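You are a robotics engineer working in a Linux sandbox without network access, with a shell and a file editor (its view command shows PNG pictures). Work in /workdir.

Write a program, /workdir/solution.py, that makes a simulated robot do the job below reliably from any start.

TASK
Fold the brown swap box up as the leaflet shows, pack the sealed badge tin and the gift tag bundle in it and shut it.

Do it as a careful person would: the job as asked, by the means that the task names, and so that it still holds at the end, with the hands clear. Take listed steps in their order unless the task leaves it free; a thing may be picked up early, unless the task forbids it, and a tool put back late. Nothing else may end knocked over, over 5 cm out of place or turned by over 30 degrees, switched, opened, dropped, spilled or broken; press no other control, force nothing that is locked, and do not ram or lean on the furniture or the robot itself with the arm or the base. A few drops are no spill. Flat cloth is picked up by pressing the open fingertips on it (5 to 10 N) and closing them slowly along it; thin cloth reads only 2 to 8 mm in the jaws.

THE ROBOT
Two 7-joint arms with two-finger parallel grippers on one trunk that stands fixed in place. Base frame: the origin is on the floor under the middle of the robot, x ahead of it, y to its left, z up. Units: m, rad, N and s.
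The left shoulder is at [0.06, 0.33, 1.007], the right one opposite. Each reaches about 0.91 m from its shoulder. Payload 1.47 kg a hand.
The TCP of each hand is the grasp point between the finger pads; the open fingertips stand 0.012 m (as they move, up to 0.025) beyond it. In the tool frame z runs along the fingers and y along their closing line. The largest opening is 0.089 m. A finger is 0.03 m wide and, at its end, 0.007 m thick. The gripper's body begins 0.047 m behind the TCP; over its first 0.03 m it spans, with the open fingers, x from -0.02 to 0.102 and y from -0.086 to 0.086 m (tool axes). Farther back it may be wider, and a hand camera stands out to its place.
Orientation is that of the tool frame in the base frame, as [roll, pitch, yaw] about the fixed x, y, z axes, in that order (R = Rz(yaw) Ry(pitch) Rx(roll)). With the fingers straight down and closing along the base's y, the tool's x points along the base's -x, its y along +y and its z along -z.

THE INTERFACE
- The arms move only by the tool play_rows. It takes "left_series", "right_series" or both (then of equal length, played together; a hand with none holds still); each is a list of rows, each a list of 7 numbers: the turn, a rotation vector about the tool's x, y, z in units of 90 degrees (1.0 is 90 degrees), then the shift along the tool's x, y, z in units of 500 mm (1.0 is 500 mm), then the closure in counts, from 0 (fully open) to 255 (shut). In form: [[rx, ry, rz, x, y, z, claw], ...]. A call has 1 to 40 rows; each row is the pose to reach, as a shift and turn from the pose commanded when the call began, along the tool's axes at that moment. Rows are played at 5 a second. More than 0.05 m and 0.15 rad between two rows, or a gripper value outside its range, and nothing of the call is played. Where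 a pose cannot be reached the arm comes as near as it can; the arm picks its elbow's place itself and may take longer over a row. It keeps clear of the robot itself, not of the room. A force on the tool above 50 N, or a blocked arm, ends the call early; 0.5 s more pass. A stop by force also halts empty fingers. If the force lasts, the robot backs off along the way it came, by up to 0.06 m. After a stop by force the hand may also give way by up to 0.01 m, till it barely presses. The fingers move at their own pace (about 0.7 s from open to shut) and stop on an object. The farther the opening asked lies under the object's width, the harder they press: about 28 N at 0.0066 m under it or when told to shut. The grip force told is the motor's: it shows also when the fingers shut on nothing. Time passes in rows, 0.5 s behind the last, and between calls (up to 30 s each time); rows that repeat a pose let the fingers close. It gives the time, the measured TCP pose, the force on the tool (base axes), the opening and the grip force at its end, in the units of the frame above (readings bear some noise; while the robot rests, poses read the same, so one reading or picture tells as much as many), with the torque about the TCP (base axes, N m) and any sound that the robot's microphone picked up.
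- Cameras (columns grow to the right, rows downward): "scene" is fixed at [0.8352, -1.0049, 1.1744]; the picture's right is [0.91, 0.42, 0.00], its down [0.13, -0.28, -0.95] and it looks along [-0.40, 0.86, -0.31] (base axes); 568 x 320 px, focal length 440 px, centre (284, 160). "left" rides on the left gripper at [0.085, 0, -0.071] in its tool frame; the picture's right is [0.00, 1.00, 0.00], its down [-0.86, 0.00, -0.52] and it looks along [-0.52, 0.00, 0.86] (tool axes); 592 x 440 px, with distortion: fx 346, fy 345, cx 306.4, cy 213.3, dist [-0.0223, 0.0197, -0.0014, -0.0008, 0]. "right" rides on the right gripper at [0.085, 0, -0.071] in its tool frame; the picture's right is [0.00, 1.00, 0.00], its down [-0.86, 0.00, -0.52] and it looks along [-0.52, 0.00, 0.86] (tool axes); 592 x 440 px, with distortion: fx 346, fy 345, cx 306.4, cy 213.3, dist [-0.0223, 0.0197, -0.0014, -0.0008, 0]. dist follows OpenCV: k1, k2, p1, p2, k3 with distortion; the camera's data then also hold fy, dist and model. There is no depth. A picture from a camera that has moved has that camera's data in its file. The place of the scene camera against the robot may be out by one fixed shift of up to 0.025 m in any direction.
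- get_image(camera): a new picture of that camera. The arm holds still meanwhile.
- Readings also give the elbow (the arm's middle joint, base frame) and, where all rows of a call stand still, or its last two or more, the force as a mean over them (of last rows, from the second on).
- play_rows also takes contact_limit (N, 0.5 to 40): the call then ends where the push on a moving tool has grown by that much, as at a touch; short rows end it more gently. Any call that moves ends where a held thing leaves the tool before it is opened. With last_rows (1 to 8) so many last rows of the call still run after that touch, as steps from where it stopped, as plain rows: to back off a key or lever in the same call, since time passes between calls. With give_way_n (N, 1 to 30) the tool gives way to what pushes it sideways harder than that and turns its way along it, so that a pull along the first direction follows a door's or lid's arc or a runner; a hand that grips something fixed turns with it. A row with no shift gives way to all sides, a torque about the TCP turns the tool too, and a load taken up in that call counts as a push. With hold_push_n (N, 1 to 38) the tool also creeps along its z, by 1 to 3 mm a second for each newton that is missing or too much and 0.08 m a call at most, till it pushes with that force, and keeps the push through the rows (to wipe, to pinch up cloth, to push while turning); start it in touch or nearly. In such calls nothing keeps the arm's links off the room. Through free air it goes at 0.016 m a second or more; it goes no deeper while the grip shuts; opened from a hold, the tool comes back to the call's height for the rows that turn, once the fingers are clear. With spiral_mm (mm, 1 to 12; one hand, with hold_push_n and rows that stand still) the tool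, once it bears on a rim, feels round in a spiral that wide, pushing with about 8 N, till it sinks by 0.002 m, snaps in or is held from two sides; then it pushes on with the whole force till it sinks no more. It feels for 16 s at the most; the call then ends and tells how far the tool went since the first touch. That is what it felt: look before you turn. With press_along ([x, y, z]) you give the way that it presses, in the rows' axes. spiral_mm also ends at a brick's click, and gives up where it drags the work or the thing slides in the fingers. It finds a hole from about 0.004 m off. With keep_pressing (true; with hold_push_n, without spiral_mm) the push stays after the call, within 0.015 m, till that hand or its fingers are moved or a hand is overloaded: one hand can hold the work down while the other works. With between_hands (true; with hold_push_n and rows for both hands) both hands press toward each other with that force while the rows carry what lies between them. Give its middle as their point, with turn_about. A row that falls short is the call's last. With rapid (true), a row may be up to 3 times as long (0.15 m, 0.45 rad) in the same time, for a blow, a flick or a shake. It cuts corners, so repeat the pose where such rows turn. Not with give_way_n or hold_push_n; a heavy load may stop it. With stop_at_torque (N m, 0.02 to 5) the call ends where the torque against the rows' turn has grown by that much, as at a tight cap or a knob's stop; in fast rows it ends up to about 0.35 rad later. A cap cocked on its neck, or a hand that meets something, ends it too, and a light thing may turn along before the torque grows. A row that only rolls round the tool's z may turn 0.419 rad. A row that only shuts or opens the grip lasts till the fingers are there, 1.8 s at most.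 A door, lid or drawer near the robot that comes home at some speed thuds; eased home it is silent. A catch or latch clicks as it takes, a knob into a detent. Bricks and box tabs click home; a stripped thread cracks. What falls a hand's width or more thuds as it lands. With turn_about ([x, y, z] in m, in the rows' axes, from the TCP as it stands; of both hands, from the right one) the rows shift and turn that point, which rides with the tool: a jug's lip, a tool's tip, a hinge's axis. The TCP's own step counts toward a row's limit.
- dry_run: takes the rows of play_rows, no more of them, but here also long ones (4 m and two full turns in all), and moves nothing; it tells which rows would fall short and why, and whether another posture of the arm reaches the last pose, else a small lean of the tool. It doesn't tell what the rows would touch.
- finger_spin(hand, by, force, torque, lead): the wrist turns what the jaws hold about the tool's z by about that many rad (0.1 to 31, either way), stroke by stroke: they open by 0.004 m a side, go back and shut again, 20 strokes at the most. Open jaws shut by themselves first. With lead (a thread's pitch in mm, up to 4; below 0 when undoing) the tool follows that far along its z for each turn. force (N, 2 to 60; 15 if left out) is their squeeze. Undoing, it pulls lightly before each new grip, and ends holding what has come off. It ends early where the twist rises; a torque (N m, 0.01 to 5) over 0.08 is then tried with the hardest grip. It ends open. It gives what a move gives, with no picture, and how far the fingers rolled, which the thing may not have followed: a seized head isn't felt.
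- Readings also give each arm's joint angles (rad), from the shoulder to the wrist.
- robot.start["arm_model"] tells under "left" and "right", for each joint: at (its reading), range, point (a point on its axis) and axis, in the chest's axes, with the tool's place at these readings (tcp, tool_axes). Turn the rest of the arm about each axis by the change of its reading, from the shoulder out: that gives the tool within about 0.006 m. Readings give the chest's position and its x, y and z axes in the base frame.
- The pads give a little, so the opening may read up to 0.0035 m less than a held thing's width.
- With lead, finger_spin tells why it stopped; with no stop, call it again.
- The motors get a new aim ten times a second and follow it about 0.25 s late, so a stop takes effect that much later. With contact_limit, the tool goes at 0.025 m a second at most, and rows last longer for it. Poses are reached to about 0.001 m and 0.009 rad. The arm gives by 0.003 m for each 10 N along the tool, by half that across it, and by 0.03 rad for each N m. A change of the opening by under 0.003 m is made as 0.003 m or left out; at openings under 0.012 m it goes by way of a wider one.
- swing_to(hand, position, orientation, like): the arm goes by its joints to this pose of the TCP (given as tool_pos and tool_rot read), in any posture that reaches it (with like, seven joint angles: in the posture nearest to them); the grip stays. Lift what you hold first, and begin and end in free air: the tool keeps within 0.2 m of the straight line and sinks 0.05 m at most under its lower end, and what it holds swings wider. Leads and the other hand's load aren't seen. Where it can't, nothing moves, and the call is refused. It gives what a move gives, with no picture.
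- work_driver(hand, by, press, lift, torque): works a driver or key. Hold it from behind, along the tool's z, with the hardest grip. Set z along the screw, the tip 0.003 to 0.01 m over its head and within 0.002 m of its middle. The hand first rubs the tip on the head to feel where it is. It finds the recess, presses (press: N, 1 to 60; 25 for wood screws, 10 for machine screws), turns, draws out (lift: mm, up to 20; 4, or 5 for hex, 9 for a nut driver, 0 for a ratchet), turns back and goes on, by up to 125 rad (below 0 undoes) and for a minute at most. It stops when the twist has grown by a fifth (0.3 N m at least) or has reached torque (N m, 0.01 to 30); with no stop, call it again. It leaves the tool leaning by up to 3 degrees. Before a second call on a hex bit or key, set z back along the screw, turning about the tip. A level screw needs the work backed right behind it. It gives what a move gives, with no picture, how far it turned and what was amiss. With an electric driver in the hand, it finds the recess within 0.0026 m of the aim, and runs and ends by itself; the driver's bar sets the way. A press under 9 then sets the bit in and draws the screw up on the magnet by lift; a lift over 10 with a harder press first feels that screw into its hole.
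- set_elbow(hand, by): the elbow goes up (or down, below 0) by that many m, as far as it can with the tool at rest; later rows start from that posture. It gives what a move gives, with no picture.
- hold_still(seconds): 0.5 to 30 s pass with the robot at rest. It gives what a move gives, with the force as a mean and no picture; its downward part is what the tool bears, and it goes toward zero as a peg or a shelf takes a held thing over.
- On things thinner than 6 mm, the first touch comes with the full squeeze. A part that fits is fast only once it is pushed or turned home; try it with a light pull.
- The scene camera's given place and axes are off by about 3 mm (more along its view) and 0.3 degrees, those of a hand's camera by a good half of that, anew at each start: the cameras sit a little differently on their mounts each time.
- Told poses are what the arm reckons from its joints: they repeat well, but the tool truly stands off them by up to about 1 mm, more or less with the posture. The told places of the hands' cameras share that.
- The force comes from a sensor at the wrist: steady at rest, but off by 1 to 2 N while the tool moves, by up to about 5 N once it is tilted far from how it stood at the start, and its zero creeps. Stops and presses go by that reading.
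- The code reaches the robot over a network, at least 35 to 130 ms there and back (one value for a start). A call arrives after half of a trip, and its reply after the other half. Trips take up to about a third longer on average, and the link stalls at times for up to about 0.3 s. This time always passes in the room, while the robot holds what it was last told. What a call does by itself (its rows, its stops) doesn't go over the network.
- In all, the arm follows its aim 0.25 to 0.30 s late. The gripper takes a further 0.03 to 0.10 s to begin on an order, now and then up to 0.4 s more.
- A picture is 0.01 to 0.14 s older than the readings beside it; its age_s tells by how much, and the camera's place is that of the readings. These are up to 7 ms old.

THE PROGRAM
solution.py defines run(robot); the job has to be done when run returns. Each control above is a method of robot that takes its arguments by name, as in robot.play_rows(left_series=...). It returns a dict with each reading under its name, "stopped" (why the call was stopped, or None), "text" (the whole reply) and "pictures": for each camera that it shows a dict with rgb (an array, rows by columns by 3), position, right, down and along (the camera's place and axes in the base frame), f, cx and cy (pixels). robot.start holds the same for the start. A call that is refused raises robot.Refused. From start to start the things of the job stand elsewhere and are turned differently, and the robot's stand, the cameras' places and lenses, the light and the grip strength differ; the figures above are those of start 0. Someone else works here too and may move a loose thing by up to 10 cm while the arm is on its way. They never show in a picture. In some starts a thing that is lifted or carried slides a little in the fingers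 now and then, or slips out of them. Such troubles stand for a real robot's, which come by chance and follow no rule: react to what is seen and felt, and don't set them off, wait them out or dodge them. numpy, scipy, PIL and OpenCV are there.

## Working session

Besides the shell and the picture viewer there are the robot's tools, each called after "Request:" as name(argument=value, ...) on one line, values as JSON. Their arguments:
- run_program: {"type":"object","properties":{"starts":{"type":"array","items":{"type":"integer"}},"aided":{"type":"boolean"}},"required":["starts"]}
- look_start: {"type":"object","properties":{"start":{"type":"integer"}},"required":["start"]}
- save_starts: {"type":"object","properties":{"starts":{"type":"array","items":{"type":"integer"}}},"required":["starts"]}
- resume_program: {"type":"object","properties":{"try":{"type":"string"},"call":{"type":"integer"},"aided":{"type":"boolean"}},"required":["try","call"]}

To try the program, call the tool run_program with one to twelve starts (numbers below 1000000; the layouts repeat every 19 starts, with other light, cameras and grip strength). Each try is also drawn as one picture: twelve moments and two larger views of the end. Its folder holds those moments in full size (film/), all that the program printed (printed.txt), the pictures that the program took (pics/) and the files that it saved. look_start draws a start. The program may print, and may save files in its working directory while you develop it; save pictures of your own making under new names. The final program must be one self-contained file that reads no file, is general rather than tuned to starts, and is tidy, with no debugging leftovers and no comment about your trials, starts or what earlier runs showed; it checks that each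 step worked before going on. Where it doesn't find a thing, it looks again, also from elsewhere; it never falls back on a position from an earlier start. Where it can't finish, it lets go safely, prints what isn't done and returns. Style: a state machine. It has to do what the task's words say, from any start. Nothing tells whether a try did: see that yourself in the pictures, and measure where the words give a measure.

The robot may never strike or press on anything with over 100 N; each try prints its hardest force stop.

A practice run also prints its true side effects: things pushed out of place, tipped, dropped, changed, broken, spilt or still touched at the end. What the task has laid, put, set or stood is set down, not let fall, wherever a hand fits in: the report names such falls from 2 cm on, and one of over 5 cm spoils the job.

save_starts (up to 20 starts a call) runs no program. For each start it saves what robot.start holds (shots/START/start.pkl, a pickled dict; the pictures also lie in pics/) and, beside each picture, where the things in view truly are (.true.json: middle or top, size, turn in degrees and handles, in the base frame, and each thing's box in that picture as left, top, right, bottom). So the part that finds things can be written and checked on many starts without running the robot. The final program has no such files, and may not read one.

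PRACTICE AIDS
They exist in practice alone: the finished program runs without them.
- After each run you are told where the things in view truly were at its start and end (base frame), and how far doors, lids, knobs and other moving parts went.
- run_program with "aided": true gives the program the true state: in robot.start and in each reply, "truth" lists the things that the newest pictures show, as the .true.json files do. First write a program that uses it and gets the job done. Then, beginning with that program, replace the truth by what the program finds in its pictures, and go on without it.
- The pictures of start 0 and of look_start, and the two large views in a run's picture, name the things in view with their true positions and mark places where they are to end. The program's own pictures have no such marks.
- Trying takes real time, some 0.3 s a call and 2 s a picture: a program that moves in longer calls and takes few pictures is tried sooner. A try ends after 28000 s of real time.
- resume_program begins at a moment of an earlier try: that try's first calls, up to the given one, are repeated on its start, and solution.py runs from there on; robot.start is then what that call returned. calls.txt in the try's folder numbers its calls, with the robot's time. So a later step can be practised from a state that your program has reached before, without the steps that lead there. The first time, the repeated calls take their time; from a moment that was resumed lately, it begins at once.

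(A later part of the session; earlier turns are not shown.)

```bash
cd /workdir/dev && ls && cat build.sh && ./build.sh && wc ../solution.py && grep -n -i "debug\|open(\|pickle\|truth\|trial\|run 0\|start 0" ../solution.py | head -20; grep -h "final\|via\|!!" ../runs/095_*/log.txt | cut -c1-260 | head -60
```

```text
b.sh
base.py
build.sh
debug.py
ds.pkl
e1.py
e10.py
e11.py
e12.py
e13.py
e14.py
e15.py
e16.py
e17.py
e18.py
e19.py
e2.py
e20.py
e21.py
e22.py
e23.py
e24.py
e25.py
e26.py
e27.py
e28.py
e29.py
e3.py
e30.py
e31.py
e32.py
e33.py
e34.py
e35.py
e36.py
e37.py
e38.py
e39.py
e4.py
e40.py
e41.py
e42.py
e43.py
e44.py
e5.py
e6.py
e7.py
e8.py
e9.py
ed.py
kin.py
lab.py
last.sh
lay.py
lin
log.txt
mk.sh
mkds.py
mock.py
mock2.py
ms.py
off.py
r24.pkl
rep.py
show.py
sk.py
src
src_068
src_072
src_078
src_079
src_083
src_085
src_090
src_094
t1.py
t10.py
t11.py
t12.py
t13.py
t14.py
t15.py
t16.py
t17.py
t18.py
t19.py
t2.py
t20.py
t21.py
t22.py
t23.py
t24.py
t25.py
t26.py
t27.py
t28.py
t3.py
t30.py
t31.py
t32.py
t33.py
t4.py
t40.py
t41.py
t42.py
t43.py
t44.py
t45.py
t5.py
t6.py
t7.py
t8.py
t9.py
v.py
vis.py
x1.py
x2.py
x3.py
x50.py
x90.py
x92.py
#!/bin/bash
# build.sh [debug]
cd /workdir/dev
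cat src/p*.py > ../solution.py
[ "$1" = debug ] && cat debug.py >> ../solution.py
python3 -m py_compile ../solution.py && wc -l ../solution.py
2321 ../solution.py
  2321  13027 106557 ../solution.py
[9]     via left [0.24 0.05 1.05] direct cost 24 -> 2 
[16]     via left [0.31 0.11 1.06] direct cost 3 -> 2 
[39]     via left [0.3  0.1  1.06] direct cost 41 -> 2 
[173]     via left [0.3  0.1  1.06] direct cost 41 -> 2 
[263]    !! stopped in row 7 (right hand): the held thing left the tool; the commanded pose is now the measured one
[264]    !! stopped in row 1 (right hand): the held thing left the tool; the commanded pose is now the measured one
[276]    !! stopped in row 1 (left hand): the held thing left the tool; the commanded pose is now the measured one
[338]     via left [0.31 0.11 1.06] direct cost 41 -> 2 
[354]     via left [0.27 0.07 1.06] direct cost 41 -> 2 
[373]     via left [0.34 0.15 1.06] direct cost 41 -> 2 
[381]    !! stopped in row 1 (left hand): the held thing left the tool; the commanded pose is now the measured one
[417]     via left [0.33 0.14 1.06] direct cost 41 -> 2 
[448]     via right [ 0.39 -0.37  1.06] direct cost 3 -> 2 
[460]     via left [0.33 0.14 1.06] direct cost 41 -> 2 
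[502]     via left [0.34 0.15 1.06] direct cost 41 -> 2 
[531]     via left [0.37 0.21 1.05] direct cost 41 -> 2 
[645] final S-=89 S+=89 FE-=90 FE+=90 BE-=90 BE+=90 FW=89 WT=87 IW=92 BW=87 LID=94 W-=95 W+=91 FL=85 t=1369
[4]     via right [ 0.2  -0.63  1.05] direct cost 41 -> 9 0r:swing{room: 7}
[11]     via right [ 0.2  -0.63  1.05] direct cost 31 -> 13 0r:swing{room: 11}
[14]     via right [ 0.37 -0.22  1.05] direct cost 33 -> 11 0r:swing{room: 9}
[40]     via right [ 0.38 -0.42  1.05] direct cost 41 -> 2 
[319]    !! stopped in row 4 (left hand): the held thing left the tool; the commanded pose is now the measured one
[664] final S-=90 S+=90 FE-=90 FE+=90 BE-=89 BE+=89 FW=89 WT=85 IW=94 BW=88 LID=94 W-=94 W+=91 FL=86 t=1460
[4]     via right [ 0.2  -0.63  1.05] direct cost 41 -> 15 0r:swing{room: 13}
[8]     via left [0.28 0.08 1.05] direct cost 21 -> 5 0l:swing{room: 3}
[14]     via right [ 0.37 -0.23  1.05] direct cost 36 -> 8 0r:swing{room: 6}
[370]    !! stopped in row 2 (right hand): the held thing left the tool; the commanded pose is now the measured one
[677]     via right [ 0.36 -0.47  1.05] direct cost 20 -> 2 
[740] final S-=89 S+=89 FE-=90 FE+=90 BE-=89 BE+=89 FW=89 WT=84 IW=95 BW=88 LID=93 W-=92 W+=93 FL=86 t=1642
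[54]    !! stopped in row 4 (left hand): the held thing left the tool; the commanded pose is now the measured one
[248]     via left [0.36 0.2  1.05] direct cost 9 -> 2 
[273]    !! stopped in row 4 (right hand): the held thing left the tool; the commanded pose is now the measured one
[621] final S-=89 S+=89 FE-=90 FE+=90 BE-=89 BE+=89 FW=89 WT=86 IW=93 BW=87 LID=94 W-=91 W+=93 FL=86 t=1335
[291]    !! stopped in row 2 (left hand): the held thing left the tool; the commanded pose is now the measured one
[369]    !! stopped in row 3 (left hand): the force on the tool passed its limit at 50 N (the readings are from after the stop); the commanded pose is n
[397]    !! stopped in row 4 (right hand): the held thing left the tool; the commanded pose is now the measured one
[707] final S-=89 S+=89 FE-=90 FE+=90 BE-=89 BE+=89 FW=89 WT=84 IW=95 BW=88 LID=94 W-=89 W+=93 FL=86 t=1526
[4]     via right [ 0.2  -0.63  1.05] direct cost 41 -> 15 0r:swing{room: 13}
[11]     via right [ 0.34 -0.16  1.05] direct cost 23 -> 9 0r:swing{room: 7}
[39]     via right [ 0.36 -0.47  1.05] direct cost 37 -> 2 
[315]    !! stopped in row 26 (left hand): the held thing left the tool; the commanded pose is now the measured one
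[317]    !! stopped in row 4 (left hand): the held thing left the tool; the commanded pose is now the measured one
[644] final S-=89 S+=89 FE-=90 FE+=90 BE-=90 BE+=90 FW=89 WT=85 IW=94 BW=87 LID=94 W-=94 W+=92 FL=85 t=1427
```

```bash
cd /workdir && sed -n 1,560p solution.py
```

```text
"""Fold the swap box as its leaflet shows, pack the tin and the tags, and shut it.

Lengths on the box are in mm and angles in degrees; the base frame is in m. The box
frame has its origin under the middle of the box's floor, y toward the lid, z up.
"""
import contextlib
import copy
import enum
import itertools
import re
from collections import namedtuple
from functools import cached_property, partial

import cv2
import numpy as np
from scipy import linalg, ndimage
from scipy.spatial.transform import Rotation

HANDS = ("left", "right")
X, Y, Z = np.eye(3)
TABLE_Z = 0.735


class Trouble(Exception):
    """A step did not go as it should."""


class OutOfReach(Trouble):
    """An arm could not get to a pose."""


# ---------------------------------------------------------------- geometry

def sind(a):
    return np.sin(np.radians(a))


def cosd(a):
    return np.cos(np.radians(a))


def polar(a):
    return np.array([cosd(a), sind(a)])


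def wrap(a):
    return (a + 180) % 360 - 180


def norm(v):
    return np.linalg.norm(v, axis=-1)


def dot(a, b):
    return (a * b).sum(-1)


def unit(v):
    v = np.asarray(v, float)
    return v / np.maximum(norm(v), 1e-9)[..., None]


def across(v, axis):
    """The part of v at right angles to a unit axis."""
    return v - axis * dot(v, axis)[..., None]


def turn(axis, angle):
    """Rotation matrices about an axis, for one angle or many."""
    return Rotation.from_rotvec(np.multiply.outer(np.radians(angle), axis)).as_matrix()


def rotvec(R):
    return Rotation.from_matrix(R).as_rotvec()


# ---------------------------------------------------------------- the blank

Panel = namedtuple("Panel", "parent hinge outward outline")
THICK = 3.0


def _panels():
    """The flat blank. A name ending in - or + lies on that side of the box's x."""
    def both(*half):
        return np.array(list(half) + [(-x, y) for x, y in reversed(half)], float)

    panels = {
        "floor": Panel(None, 0, Z, both((76.5, -76.5), (76.5, 76.5))),
        "front": Panel("floor", 76.5, -Y, both((76.5, -76.5), (76.5, -119.6))),
        "rim": Panel("front", 119.6, -Y, both((74, -119.6), (74, -126.5))),
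        "inner": Panel("rim", 126.5, -Y, both((73, -126.5), (70, -166.7), (60, -166.7),
                                              (58, -169.7), (26, -169.7), (24, -166.7))),
        "back": Panel("floor", 76.5, Y, both((76.5, 76.5), (76.5, 119.6))),
        "lid": Panel("back", 119.6, Y, both((72, 119.6), (72, 262.6))),
        "flap": Panel("lid", 262.6, Y, both((66, 262.6), (55, 296.4))),
    }
    halves = {
        "side": ("floor", 76.5, X, [(76.5, -73.2), (119.6, -73.2), (119.6, 73.2), (76.5, 73.2)]),
        "front ear": ("side", 73.2, -Y, [(78.5, -73.2), (117, -73.2), (117, -110), (107.5, -128.5),
                                         (78.5, -128.5)]),
        "back ear": ("side", 73.2, Y, [(78.5, 73.2), (117, 73.2), (117, 102), (107, 122.3), (78.5, 122.3)]),
        "wing": ("lid", 72, X, [(72, 124), (82, 129), (93, 141), (106, 164), (106, 241), (72, 255)]),
    }
    for s in (-1, 1):
        for name, (parent, hinge, outward, outline) in halves.items():
            parent = parent if parent in panels else sided(parent, s)
            panels[sided(name, s)] = Panel(parent, hinge, outward * [s, 1, 1], np.array(outline) * [s, 1])
    return panels


def sided(name, s):
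    return name + ("+" if s > 0 else "-")


def along_outline(outline, step):
    """Points spaced along a polygon, and the direction of its edge at each."""
    points, directions = [], []
    for a, b in zip(outline, np.roll(outline, -1, 0)):
        n = max(1, round(norm(b - a) / step))
        points += [a + (b - a) * (i + 0.5) / n for i in range(n)]
        directions += [unit(b - a)] * n
    return np.array(points), np.array(directions)


def both_faces(points):
    return np.vstack([np.c_[points, np.full(len(points), z)] for z in (0, THICK)])


PANELS = _panels()
HINGES = [name for name in PANELS if name != "floor"]
CORNERS = {name: both_faces(p.outline) for name, p in PANELS.items()}
EDGE_POINTS = {name: both_faces(along_outline(p.outline, 5)[0]) for name, p in PANELS.items()}
FACE_POINTS = {name: np.c_[np.mgrid[tuple(map(slice, p.outline.min(0), p.outline.max(0), (6j, 6j)))].reshape(2, -1).T,
                           np.zeros(36)] for name, p in PANELS.items()}
EDGE_AHEAD = {name: both_faces(sum(along_outline(p.outline, 5))) for name, p in PANELS.items()}


class Box:
    """The box's place on the table and the angles of its creases."""

    def __init__(self, x=0.0, y=0.0, yaw=0.0, z=TABLE_Z, **angles):
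        self.state = {"x": x, "y": y, "yaw": yaw, "z": z, **dict.fromkeys(HINGES, 0.0), **angles}

    def __getitem__(self, name):
        return self.state[name]

    def but(self, changes):
        return Box(**{**self.state, **changes})

    @property
    def origin(self):
        return np.array([self["x"], self["y"], self["z"]])

    @property
    def axes(self):
        return turn(Z, self["yaw"])

    def to_base(self, points):
        return self.origin + np.asarray(points) @ self.axes.T / 1000

    def to_box(self, points):
        return (points - self.origin) @ self.axes * 1000

    def folded(self, flat):
        """Where points given on the flat panels now lie, by panel, in the box frame."""
        frames = {None: (np.eye(3), np.zeros(3))}
        for name, panel in PANELS.items():
            R, t = frames[panel.parent]
            if panel.parent:
                n, a = panel.outward, self[name]
                fold = (np.eye(3) + (cosd(a) - 1) * (np.outer(n, n) + np.outer(Z, Z))
                        + sind(a) * (np.outer(Z, n) - np.outer(n, Z)))
                pivot = n * panel.hinge + Z * THICK / 2
                R, t = R @ fold, t + R @ (pivot - fold @ pivot)
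            frames[name] = R, t
        return [points @ frames[name][0].T + frames[name][1] for name, points in flat.items()]

    def cloud(self, flat=EDGE_POINTS):
        return self.to_base(np.vstack(self.folded(flat)))


# ---------------------------------------------------------------- pictures

class View:
    """One picture of a hand camera, straightened and sorted by colour.

    tint is how red and how yellow that camera has shown the table so far, or None.
    """

    def __init__(self, hand, picture, tint=None):
        self.hand = hand
        self.eye = np.array(picture["position"], float)
        self.axes = np.column_stack([picture[k] for k in ("right", "down", "along")])
        self.focal = np.array([picture["f"], picture.get("fy", picture["f"])], float)
        self.centre = np.array([picture["cx"], picture["cy"]], float)
        K = np.array([[self.focal[0], 0, self.centre[0]], [0, self.focal[1], self.centre[1]], [0, 0, 1]])
        dist = np.array(picture.get("dist", [0] * 5), float)
        rgb = cv2.undistort(np.asarray(picture["rgb"], np.float32), K, dist)
        self.shape = rgb.shape[:2]
        self.log = np.log(cv2.GaussianBlur(rgb, (0, 0), 0.7) + 4)
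        light, red, yellow = self.log[..., 1], -np.diff(self.log)[..., 0], -np.diff(self.log)[..., 1]
        (usual_red, usual_yellow), reach = (tint, 0.08) if tint else ((0.29, 0.19), 0.17)
        white = (np.abs(red - usual_red) < reach) & (np.abs(yellow - usual_yellow) < reach) & (light > 3.6)
        if white.sum() < 800:
            raise Trouble("the picture shows no table")
        white &= light > np.percentile(light[white], 95) - 0.5
        self.tint = np.median(red[white]), np.median(yellow[white])
        light, red, yellow = (c - np.median(c[white]) for c in (light, red, yellow))
        self.light = light
        self.blue = (red < -0.3) & (yellow < -0.25) & (light > -2.2)
        self.blueness = np.where((yellow < -0.14) & (light > -2.2), -red - yellow, 0)
        self.golden = yellow > 0.25
        self.red = (red - yellow > 0.4) & (red > 0.45) & (light > -1.5)
        rusty = np.clip((red - 0.3 * yellow - 0.145) / 0.06, 0, 1)
        self.card = np.clip(yellow / 0.26, 0, 1) * (1 - rusty)
        self.rusty = (rusty > 0.5) & (yellow > 0.13) & ~self.red
        self.pale = (yellow < 0.12) & (np.abs(red) < 0.25) & (light > -0.75)
        dark = (light < -0.75) & (yellow < 0.15) | (light < -1.7)
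        self.hidden = grown(shrunk(dark, 1), 4) | grown(self.blue | self.red, 3)

    @cached_property
    def evidence(self):
        """1 where the picture shows card, -1 where it shows something else, 0 where it tells nothing."""
        return np.where(self.hidden, 0, np.clip((self.card - 0.36) / 0.25, -1, 1))

    @cached_property
    def coarse(self):
        return cv2.resize(self.evidence, None, fx=0.5, fy=0.5, interpolation=cv2.INTER_AREA)

    def patches(self, kind):
        """Masks that may show a thing. Glare pales the tin's blue; it is then known by the sun printed on it."""
        if kind == "tags":
            return [self.red]
        masks = [self.blue]
        for level in (0.18, 0.26, 0.36, 0.5):
            parts, _ = ndimage.label(ndimage.binary_fill_holes(self.blueness > level))
            masks.append(np.isin(parts, parts[self.golden]) & (parts > 0))
        return masks

    def hide(self, chain):
        """Disregard what lies behind a chain of balls: the other arm."""
        chain = np.linspace(chain[:-1], chain[1:], 6).reshape(-1, 4)
        pixels, depth = self.project(chain[:, :3])
        mask = self.hidden.astype(np.uint8)
        for at, far, radius in zip(pixels, depth, chain[:, 3]):
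            if far > 0.06:
                cv2.circle(mask, tuple(at.astype(int).tolist()), int((radius + 0.006) / far * self.focal[0]), 1, -1)
        self.hidden = mask > 0

    def corrected(self, error):
        """The picture with its camera's place put right by three shifts (mm) and three turns (degrees)."""
        view = copy.copy(self)
        view.eye, view.axes = self.eye + self.axes @ error[:3] / 1000, self.axes @ turn(error[3:], 1.0)
        return view

    def project(self, points):
        """Pixels and depths of points."""
        local = (points - self.eye) @ self.axes
        depth = local[..., 2]
        return local[..., :2] / np.maximum(depth, 0.02)[..., None] * self.focal + self.centre, depth

    def on_plane(self, pixels, z):
        """The points at height z that these pixels show."""
        rays = np.c_[(pixels - self.centre) / self.focal, np.ones(len(pixels))] @ self.axes.T
        return self.eye + rays * (z - self.eye[2]) / np.minimum(rays[:, 2:], -1e-3)

    def sample(self, image, pixels, outside=0.0):
        order = 0 if image.dtype == bool else 1
        return ndimage.map_coordinates(image, [pixels[..., 1], pixels[..., 0]], order=order, cval=outside)


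def disc(radius):
    return cv2.getStructuringElement(cv2.MORPH_ELLIPSE, (2 * radius + 1,) * 2)


def grown(mask, radius):
    return cv2.dilate(mask.astype(np.uint8), disc(radius)) > 0


def shrunk(mask, radius):
    return cv2.erode(mask.astype(np.uint8), disc(radius)) > 0


def paint(shape, panels):
    """The silhouette of panels, each given by the pixels of its two faces' corners."""
    mask = np.zeros(shape, np.uint8)
    for corners in panels:
        low, high = np.split(np.round(np.clip(corners, -1e4, 1e4) * 16).astype(np.int32), 2)
        rims = np.stack([low, np.roll(low, 1, 0), np.roll(high, 1, 0), high], 1)
        for polygon in (low, high, *rims):
            cv2.fillPoly(mask, [polygon], 1, shift=4)
    return mask


Fit = namedtuple("Fit", "box match error doubt")


class Eyes:
    """Finds the box in pictures by fitting its silhouette, and learns how the cameras sit on their mounts."""

    BLUR_SHIFT = 0.2
    MOUNT_SLACK = (1.5, 1.5, 2, 0.17, 0.17, 0.17)
    POSTURE_SLACK = (1.2, 1.2, 1.2, 0.1, 0.1, 0.1)

    def __init__(self):
        self.error = {hand: np.zeros(6) for hand in HANDS}
        self.doubt = np.diag(np.square(self.MOUNT_SLACK * len(HANDS)))

    def mounted(self, view):
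        return view.corrected(self.error[view.hand])

    def pixels(self, view, points):
        return self.mounted(view).project(points)[0]

    def seen(self, view, image, points, outside=0.0):
        return view.sample(image, self.pixels(view, points), outside)

    def silhouette(self, view, box, scale=1.0):
        shape = tuple(round(n * scale) for n in view.shape)
        return paint(shape, [(self.pixels(view, box.to_base(c)) + 0.5) * scale - 0.5 for c in box.folded(CORNERS)])

    def search(self, views, box, reach, yaws):
        """The best place for the box, folded as it is, within reach of where it was thought to be."""
        cell, half = 0.004, 85
        n = round(reach / cell)
        steps = np.arange(-n - half, n + half + 1) * cell
        plane = box.origin + steps[None, :, None] * X + steps[:, None, None] * Y
        evidence = [self.seen(v, v.evidence, plane).astype(np.float32) for v in views]
        best = (-np.inf,)
        for yaw in yaws:
            score = 0
            panels = [box.but({"yaw": yaw}).to_base(c) for c in box.folded(CORNERS)]
            for view, image in zip(views, evidence):
                rays = [(c - view.eye) / np.maximum(view.eye[2] - c[:, 2:], 0.05) for c in panels]
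                cast = [view.eye + r * (view.eye[2] - box["z"]) - box.origin for r in rays]
                shape = paint((2 * half + 1,) * 2, [c[:, :2] / cell + half for c in cast]) > 0
                score = score + cv2.matchTemplate(image, (2 * shape - grown(shape, 3)).astype(np.float32), cv2.TM_CCORR)
            _, value, _, (i, j) = cv2.minMaxLoc(score)
            best = max(best, (value, box["x"] + (i - n) * cell, box["y"] + (j - n) * cell, yaw))
        return box.but(dict(zip(("x", "y", "yaw"), best[1:])))

    def cover(self, views, box):
        """How much more card than anything else the silhouette covers."""
        return sum((self.silhouette(view, box, 0.5) * view.coarse).sum() for view in views)

    def scan(self, views, box, name, angles):
        """The angle of one crease at which the silhouette covers the card best."""
        scores = [self.cover(views, box.but({name: a})) - 0.8 * abs(a - box[name]) for a in angles]
        return box.but({name: float(angles[np.argmax(scores)])})

    def agreement(self, view, box):
        """The share of the box's silhouette, near its outline, where the picture shows card."""
        shape = self.silhouette(view, box) > 0
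        band = shrunk(shape, 6) & ~shrunk(shape, 40) & ~view.hidden
        return (view.card[band] > 0.4).mean() if band.sum() > 2000 else 1.0

    def edges(self, view, box, reach):
        """Silhouette points that show: their index, outward normal, and how far out the card's edge lies."""
        at = self.pixels(view, box.cloud())
        normal = unit(self.pixels(view, box.cloud(EDGE_AHEAD)) - at)[:, ::-1] * [1, -1]
        fine = self.silhouette(view, box, 3) > 0
        index, at, normal = np.tile(np.arange(len(at)), 2), np.vstack([at, at]), np.vstack([normal, -normal])
        keep = np.ones(len(at), bool)
        for out, wanted in ((-1.5, True), (0.7, False), (2, False), (4, False)):
            keep &= view.sample(fine, (at + normal * out) * 3 + 1) == wanted
        for out in (-3, 0, 3):
            keep &= ~view.sample(view.hidden, at + normal * out, True)
        index, at, normal = index[keep], at[keep], normal[keep]
        steps = np.arange(-reach - 2, reach + 2.1, 0.5)
        line = at[:, None] + normal[:, None] * steps[:, None]
        profile = view.sample(view.card, line)
        drop = -ndimage.gaussian_filter1d(profile, 2.0, axis=1, order=1, mode="nearest") * 6
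        drop[view.sample(view.hidden, line, True)] = 0
        peak = 3 + np.argmax((drop * (1 - 0.4 * np.abs(steps) / reach))[:, 3:-3], axis=1)
        a, b, c = (drop[np.arange(len(at)), peak + k] for k in (-1, 0, 1))
        offset = steps[peak] + np.clip(0.25 * (a - c) / np.minimum(a - 2 * b + c, -1e-6), -0.5, 0.5) - self.BLUR_SHIFT
        return index, normal, np.where(b > 0.35, offset, np.nan)

    def fit(self, views, box, slack):
        """Refine the quantities named in slack, each expected within its slack of its value.

        The cameras' mounts and each picture's own place are refined along with them. match is the
        share of the box's outline that the pictures bear out.
        """
        scale = linalg.block_diag(np.diag(list(slack.values())), np.linalg.cholesky(self.doubt),
                                  np.diag(self.POSTURE_SLACK * len(views)))
        mounts = slice(len(slack), len(slack) + len(self.doubt))

        def unpack(value):
            change = scale @ value
            errors = dict(zip(HANDS, change[mounts].reshape(-1, 6)))
            placed = [v.corrected(errors[v.hand] + own) for v, own in zip(views, change[mounts.stop:].reshape(-1, 6))]
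            return box.but({name: box[name] + by for name, by in zip(slack, change)}), placed, errors

        def outline(value, found):
            guess, placed, _ = unpack(value)
            cloud = guess.cloud()
            return np.concatenate([dot(self.pixels(v, cloud[i]), normal) for v, (i, normal, _) in zip(placed, found)])

        value, identity = np.zeros(len(scale)), np.eye(len(scale))
        for reach in (16, 12, 8, 5, 3, 3):
            guess, placed, _ = unpack(value)
            found = [self.edges(v, guess, reach) for v in placed]
            miss = np.concatenate([f[2] for f in found])
            here = outline(value, found)
            J = np.column_stack([(outline(value + d / 100, found) - here) * 100 for d in identity])
            step = np.zeros(len(value))
            for _ in range(6):
                left = np.nan_to_num(miss - J @ step, nan=1e3)
                weight = 0.4 / (1 + (left / (reach / 3)) ** 2) ** 2
                H = J.T @ (J * weight[:, None]) + identity
                step = np.linalg.solve(H, J.T @ (weight * np.nan_to_num(miss)) - value)
            value = value + step
        guess, _, errors = unpack(value)
        return Fit(guess, np.clip(2 - np.abs(left) / 1.5, 0, 1).sum() / max(len(left), 60),
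                   {hand: self.error[hand] + errors[hand] for hand in HANDS},
                   (scale @ np.linalg.solve(H, scale.T))[mounts, mounts])

    def learn(self, fit):
        """Keep what a good fit of several pictures tells about the cameras' mounts."""
        if fit.match > 0.88:
            self.error, self.doubt = fit.error, fit.doubt


# ---------------------------------------------------------------- the table and what stands on it

Kind = namedtuple("Kind", "colour_height width length fill")
KINDS = {"tags": Kind(16, 48, 80, 0.87), "tin": Kind(13, 54, 54, 0.72)}
DOUBTFUL = 12


class Thing(namedtuple("Thing", "kind origin yaw misfit", defaults=[0])):
    """The tin or the tags. Its frame stands under its middle, with x across its width.

    misfit tells by how many mm what was seen of it differs from its size and shape; it is infinite
    while the thing is missing from this place.
    """

    @property
    def axes(self):
        return turn(Z, self.yaw)

    @property
    def balls(self):
        spec = KINDS[self.kind]
        half = self.axes[:, 1] * (spec.length - spec.width) / 2000
        return np.c_[self.origin + np.outer([-1, 0, 1], half) + 0.004 * Z, np.full(3, spec.width / 2000 + 0.003)]

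    @property
    def berth(self):
        """The room that a hand needs beside it: the farther off it lies, the lower the hand has to lean."""
        reach = min(norm((self.origin - shoulder)[:2]) for shoulder in SHOULDER.values())
        return np.interp(reach, [0.76, 0.82, 0.86], [0, 0.08, 0.22])

    def gap(self, points):
        """How far the nearest of these points is from it, seen from above."""
        return (norm((points[..., None, :] - self.balls[:, :3])[..., :2]) - self.balls[:, 3]).min((-1, -2))


def sightings(eyes, view, kind, floor_z):
    """The patches in a picture that have a thing's colour and about its size."""
    spec = KINDS[kind]
    top = floor_z + spec.colour_height / 1000
    for mask in view.patches(kind):
        blobs, _ = ndimage.label(grown(mask, 1))
        found = []
        for label, region in enumerate(ndimage.find_objects(blobs), 1):
            rows, columns = np.nonzero(mask[region] & (blobs[region] == label))
            if len(rows) >= 20:
                pixels = np.c_[columns + region[1].start, rows + region[0].start]
                found.append(eyes.mounted(view).on_plane(pixels, top)[:, :2] * 1000)
        # The band round the tags cuts their colour in two, so pairs of patches are tried as well.
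        for patches in [*itertools.combinations(found, 1), *itertools.combinations(found, 2)]:
            if norm(patches[0][0] - patches[-1][0]) > 2 * spec.length:
                continue
            points = np.vstack(patches).astype(np.float32)
            middle, sides, angle = cv2.minAreaRect(points)
            origin = np.array([middle[0] / 1000, middle[1] / 1000, floor_z])
            distance = norm(origin - view.eye) * 1000
            misfit = abs(min(sides) - spec.width) + abs(max(sides) - spec.length)
            covered = len(points) * (distance / view.focal[0]) ** 2 / (spec.width * spec.length)
            if misfit < 20 and covered > 0.25 and distance < 1100:
                fill = cv2.contourArea(cv2.convexHull(points)) / (sides[0] * sides[1])
                yield Thing(kind, origin, angle + 90 * (sides[0] > sides[1]), misfit + 100 * max(0, spec.fill - fill))


def spot_thing(eyes, views, kind, floor_z=TABLE_Z):
    """The tin or the tags, where most pictures show it; None if none does."""
    seen = []
    for view in views:
        thing = min(sightings(eyes, view, kind, floor_z), key=lambda t: t.misfit, default=None)
        if thing:
            seen.append((thing, thing.misfit + 40 * norm(thing.origin - view.eye)))

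    def doubt(entry):
        return entry[1] - 10 * sum(norm(entry[0].origin - thing.origin) < 0.02 for thing, _ in seen)

    return min(seen, key=doubt)[0] if seen else None


def surer(known, seen):
    """A thing that is only partly seen, about where it was known to be, is taken not to have moved."""
    doubtful = known and seen.misfit > max(DOUBTFUL, known.misfit)
    return known if doubtful and norm(seen.origin - known.origin) < 0.028 else seen


def depth_inside(mask):
    """How many cells inside a mask each cell lies; below zero outside it."""
    return ndimage.distance_transform_edt(mask) - ndimage.distance_transform_edt(~mask)


class Room:
    """Where the table is bare, and how far any point is from what stands on it."""

    CELL = 0.008
    CORNER = np.array([0.1, -1.0, TABLE_Z])
    SIZE = (130, 210, 50)

    def __init__(self, eyes, views, box, things):
        cells = self.CORNER + np.indices((*self.SIZE[:2], 1))[:, :, :, 0].transpose(1, 2, 0) * self.CELL
        table = floor = np.zeros(self.SIZE[:2], bool)
        ahead = cells[..., 0] > 0.2
        clear = []
        for view in views:
            bare, wood = self.bare_pixels(eyes, view, box)
            table = table | eyes.seen(view, bare, cells) & ahead
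            floor = floor | eyes.seen(view, wood, cells)
            clear.append(bare | wood)
        for thing in things:
            table |= norm((cells - thing.origin)[..., :2]) < KINDS[thing.kind].length / 2000 + 0.015
        hull = cv2.convexHull(np.argwhere(table)[:, ::-1].astype(np.int32))
        self.table = cv2.fillConvexPoly(np.zeros(table.shape, np.uint8), hull, 1) > 0
        standing = ~table & ~grown(floor, 1) & ahead & (self.table | (cells[..., 0] > 0.5))
        standing = grown(shrunk(standing, 1), 1)
        column = cells[standing][:, None] + Z * self.CELL * np.arange(self.SIZE[2])[:, None]
        empty = np.any([eyes.seen(view, mask, column) for view, mask in zip(views, clear)], axis=0)
        layers = np.zeros(table.shape)
        layers[standing] = (np.cumsum(empty, axis=1) < 2).sum(1)
        layers = ndimage.grey_closing(layers, footprint=disc(5))
        solid = np.arange(self.SIZE[2]) < layers[..., None]
        self.distance = depth_inside(~solid) * self.CELL
        self.inset = depth_inside(self.table) * self.CELL

    @staticmethod
    def bare_pixels(eyes, view, box):
        """The even table top that joins on to the blank, with the blank; and the wooden floor."""
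        slope = np.hypot(*np.gradient(view.light))
        even = view.pale & (slope < max(0.018, 3.5 * np.median(slope[view.pale])))
        blank = grown(eyes.silhouette(view, box), 2) & ~view.hidden
        parts, _ = ndimage.label(shrunk(even, 5))
        contact = np.bincount(parts[grown(blank, 12)], minlength=1)
        joined = np.isin(parts, np.nonzero(contact[1:] > 0.15 * contact[1:].sum())[0] + 1)
        return grown(joined, 7) | blank, grown(shrunk(grown(view.rusty, 1), 6), 6)

    def swell(self, by):
        """Take all that stands on the table to be larger than it looked."""
        self.distance -= by

    def lookup(self, field, points):
```

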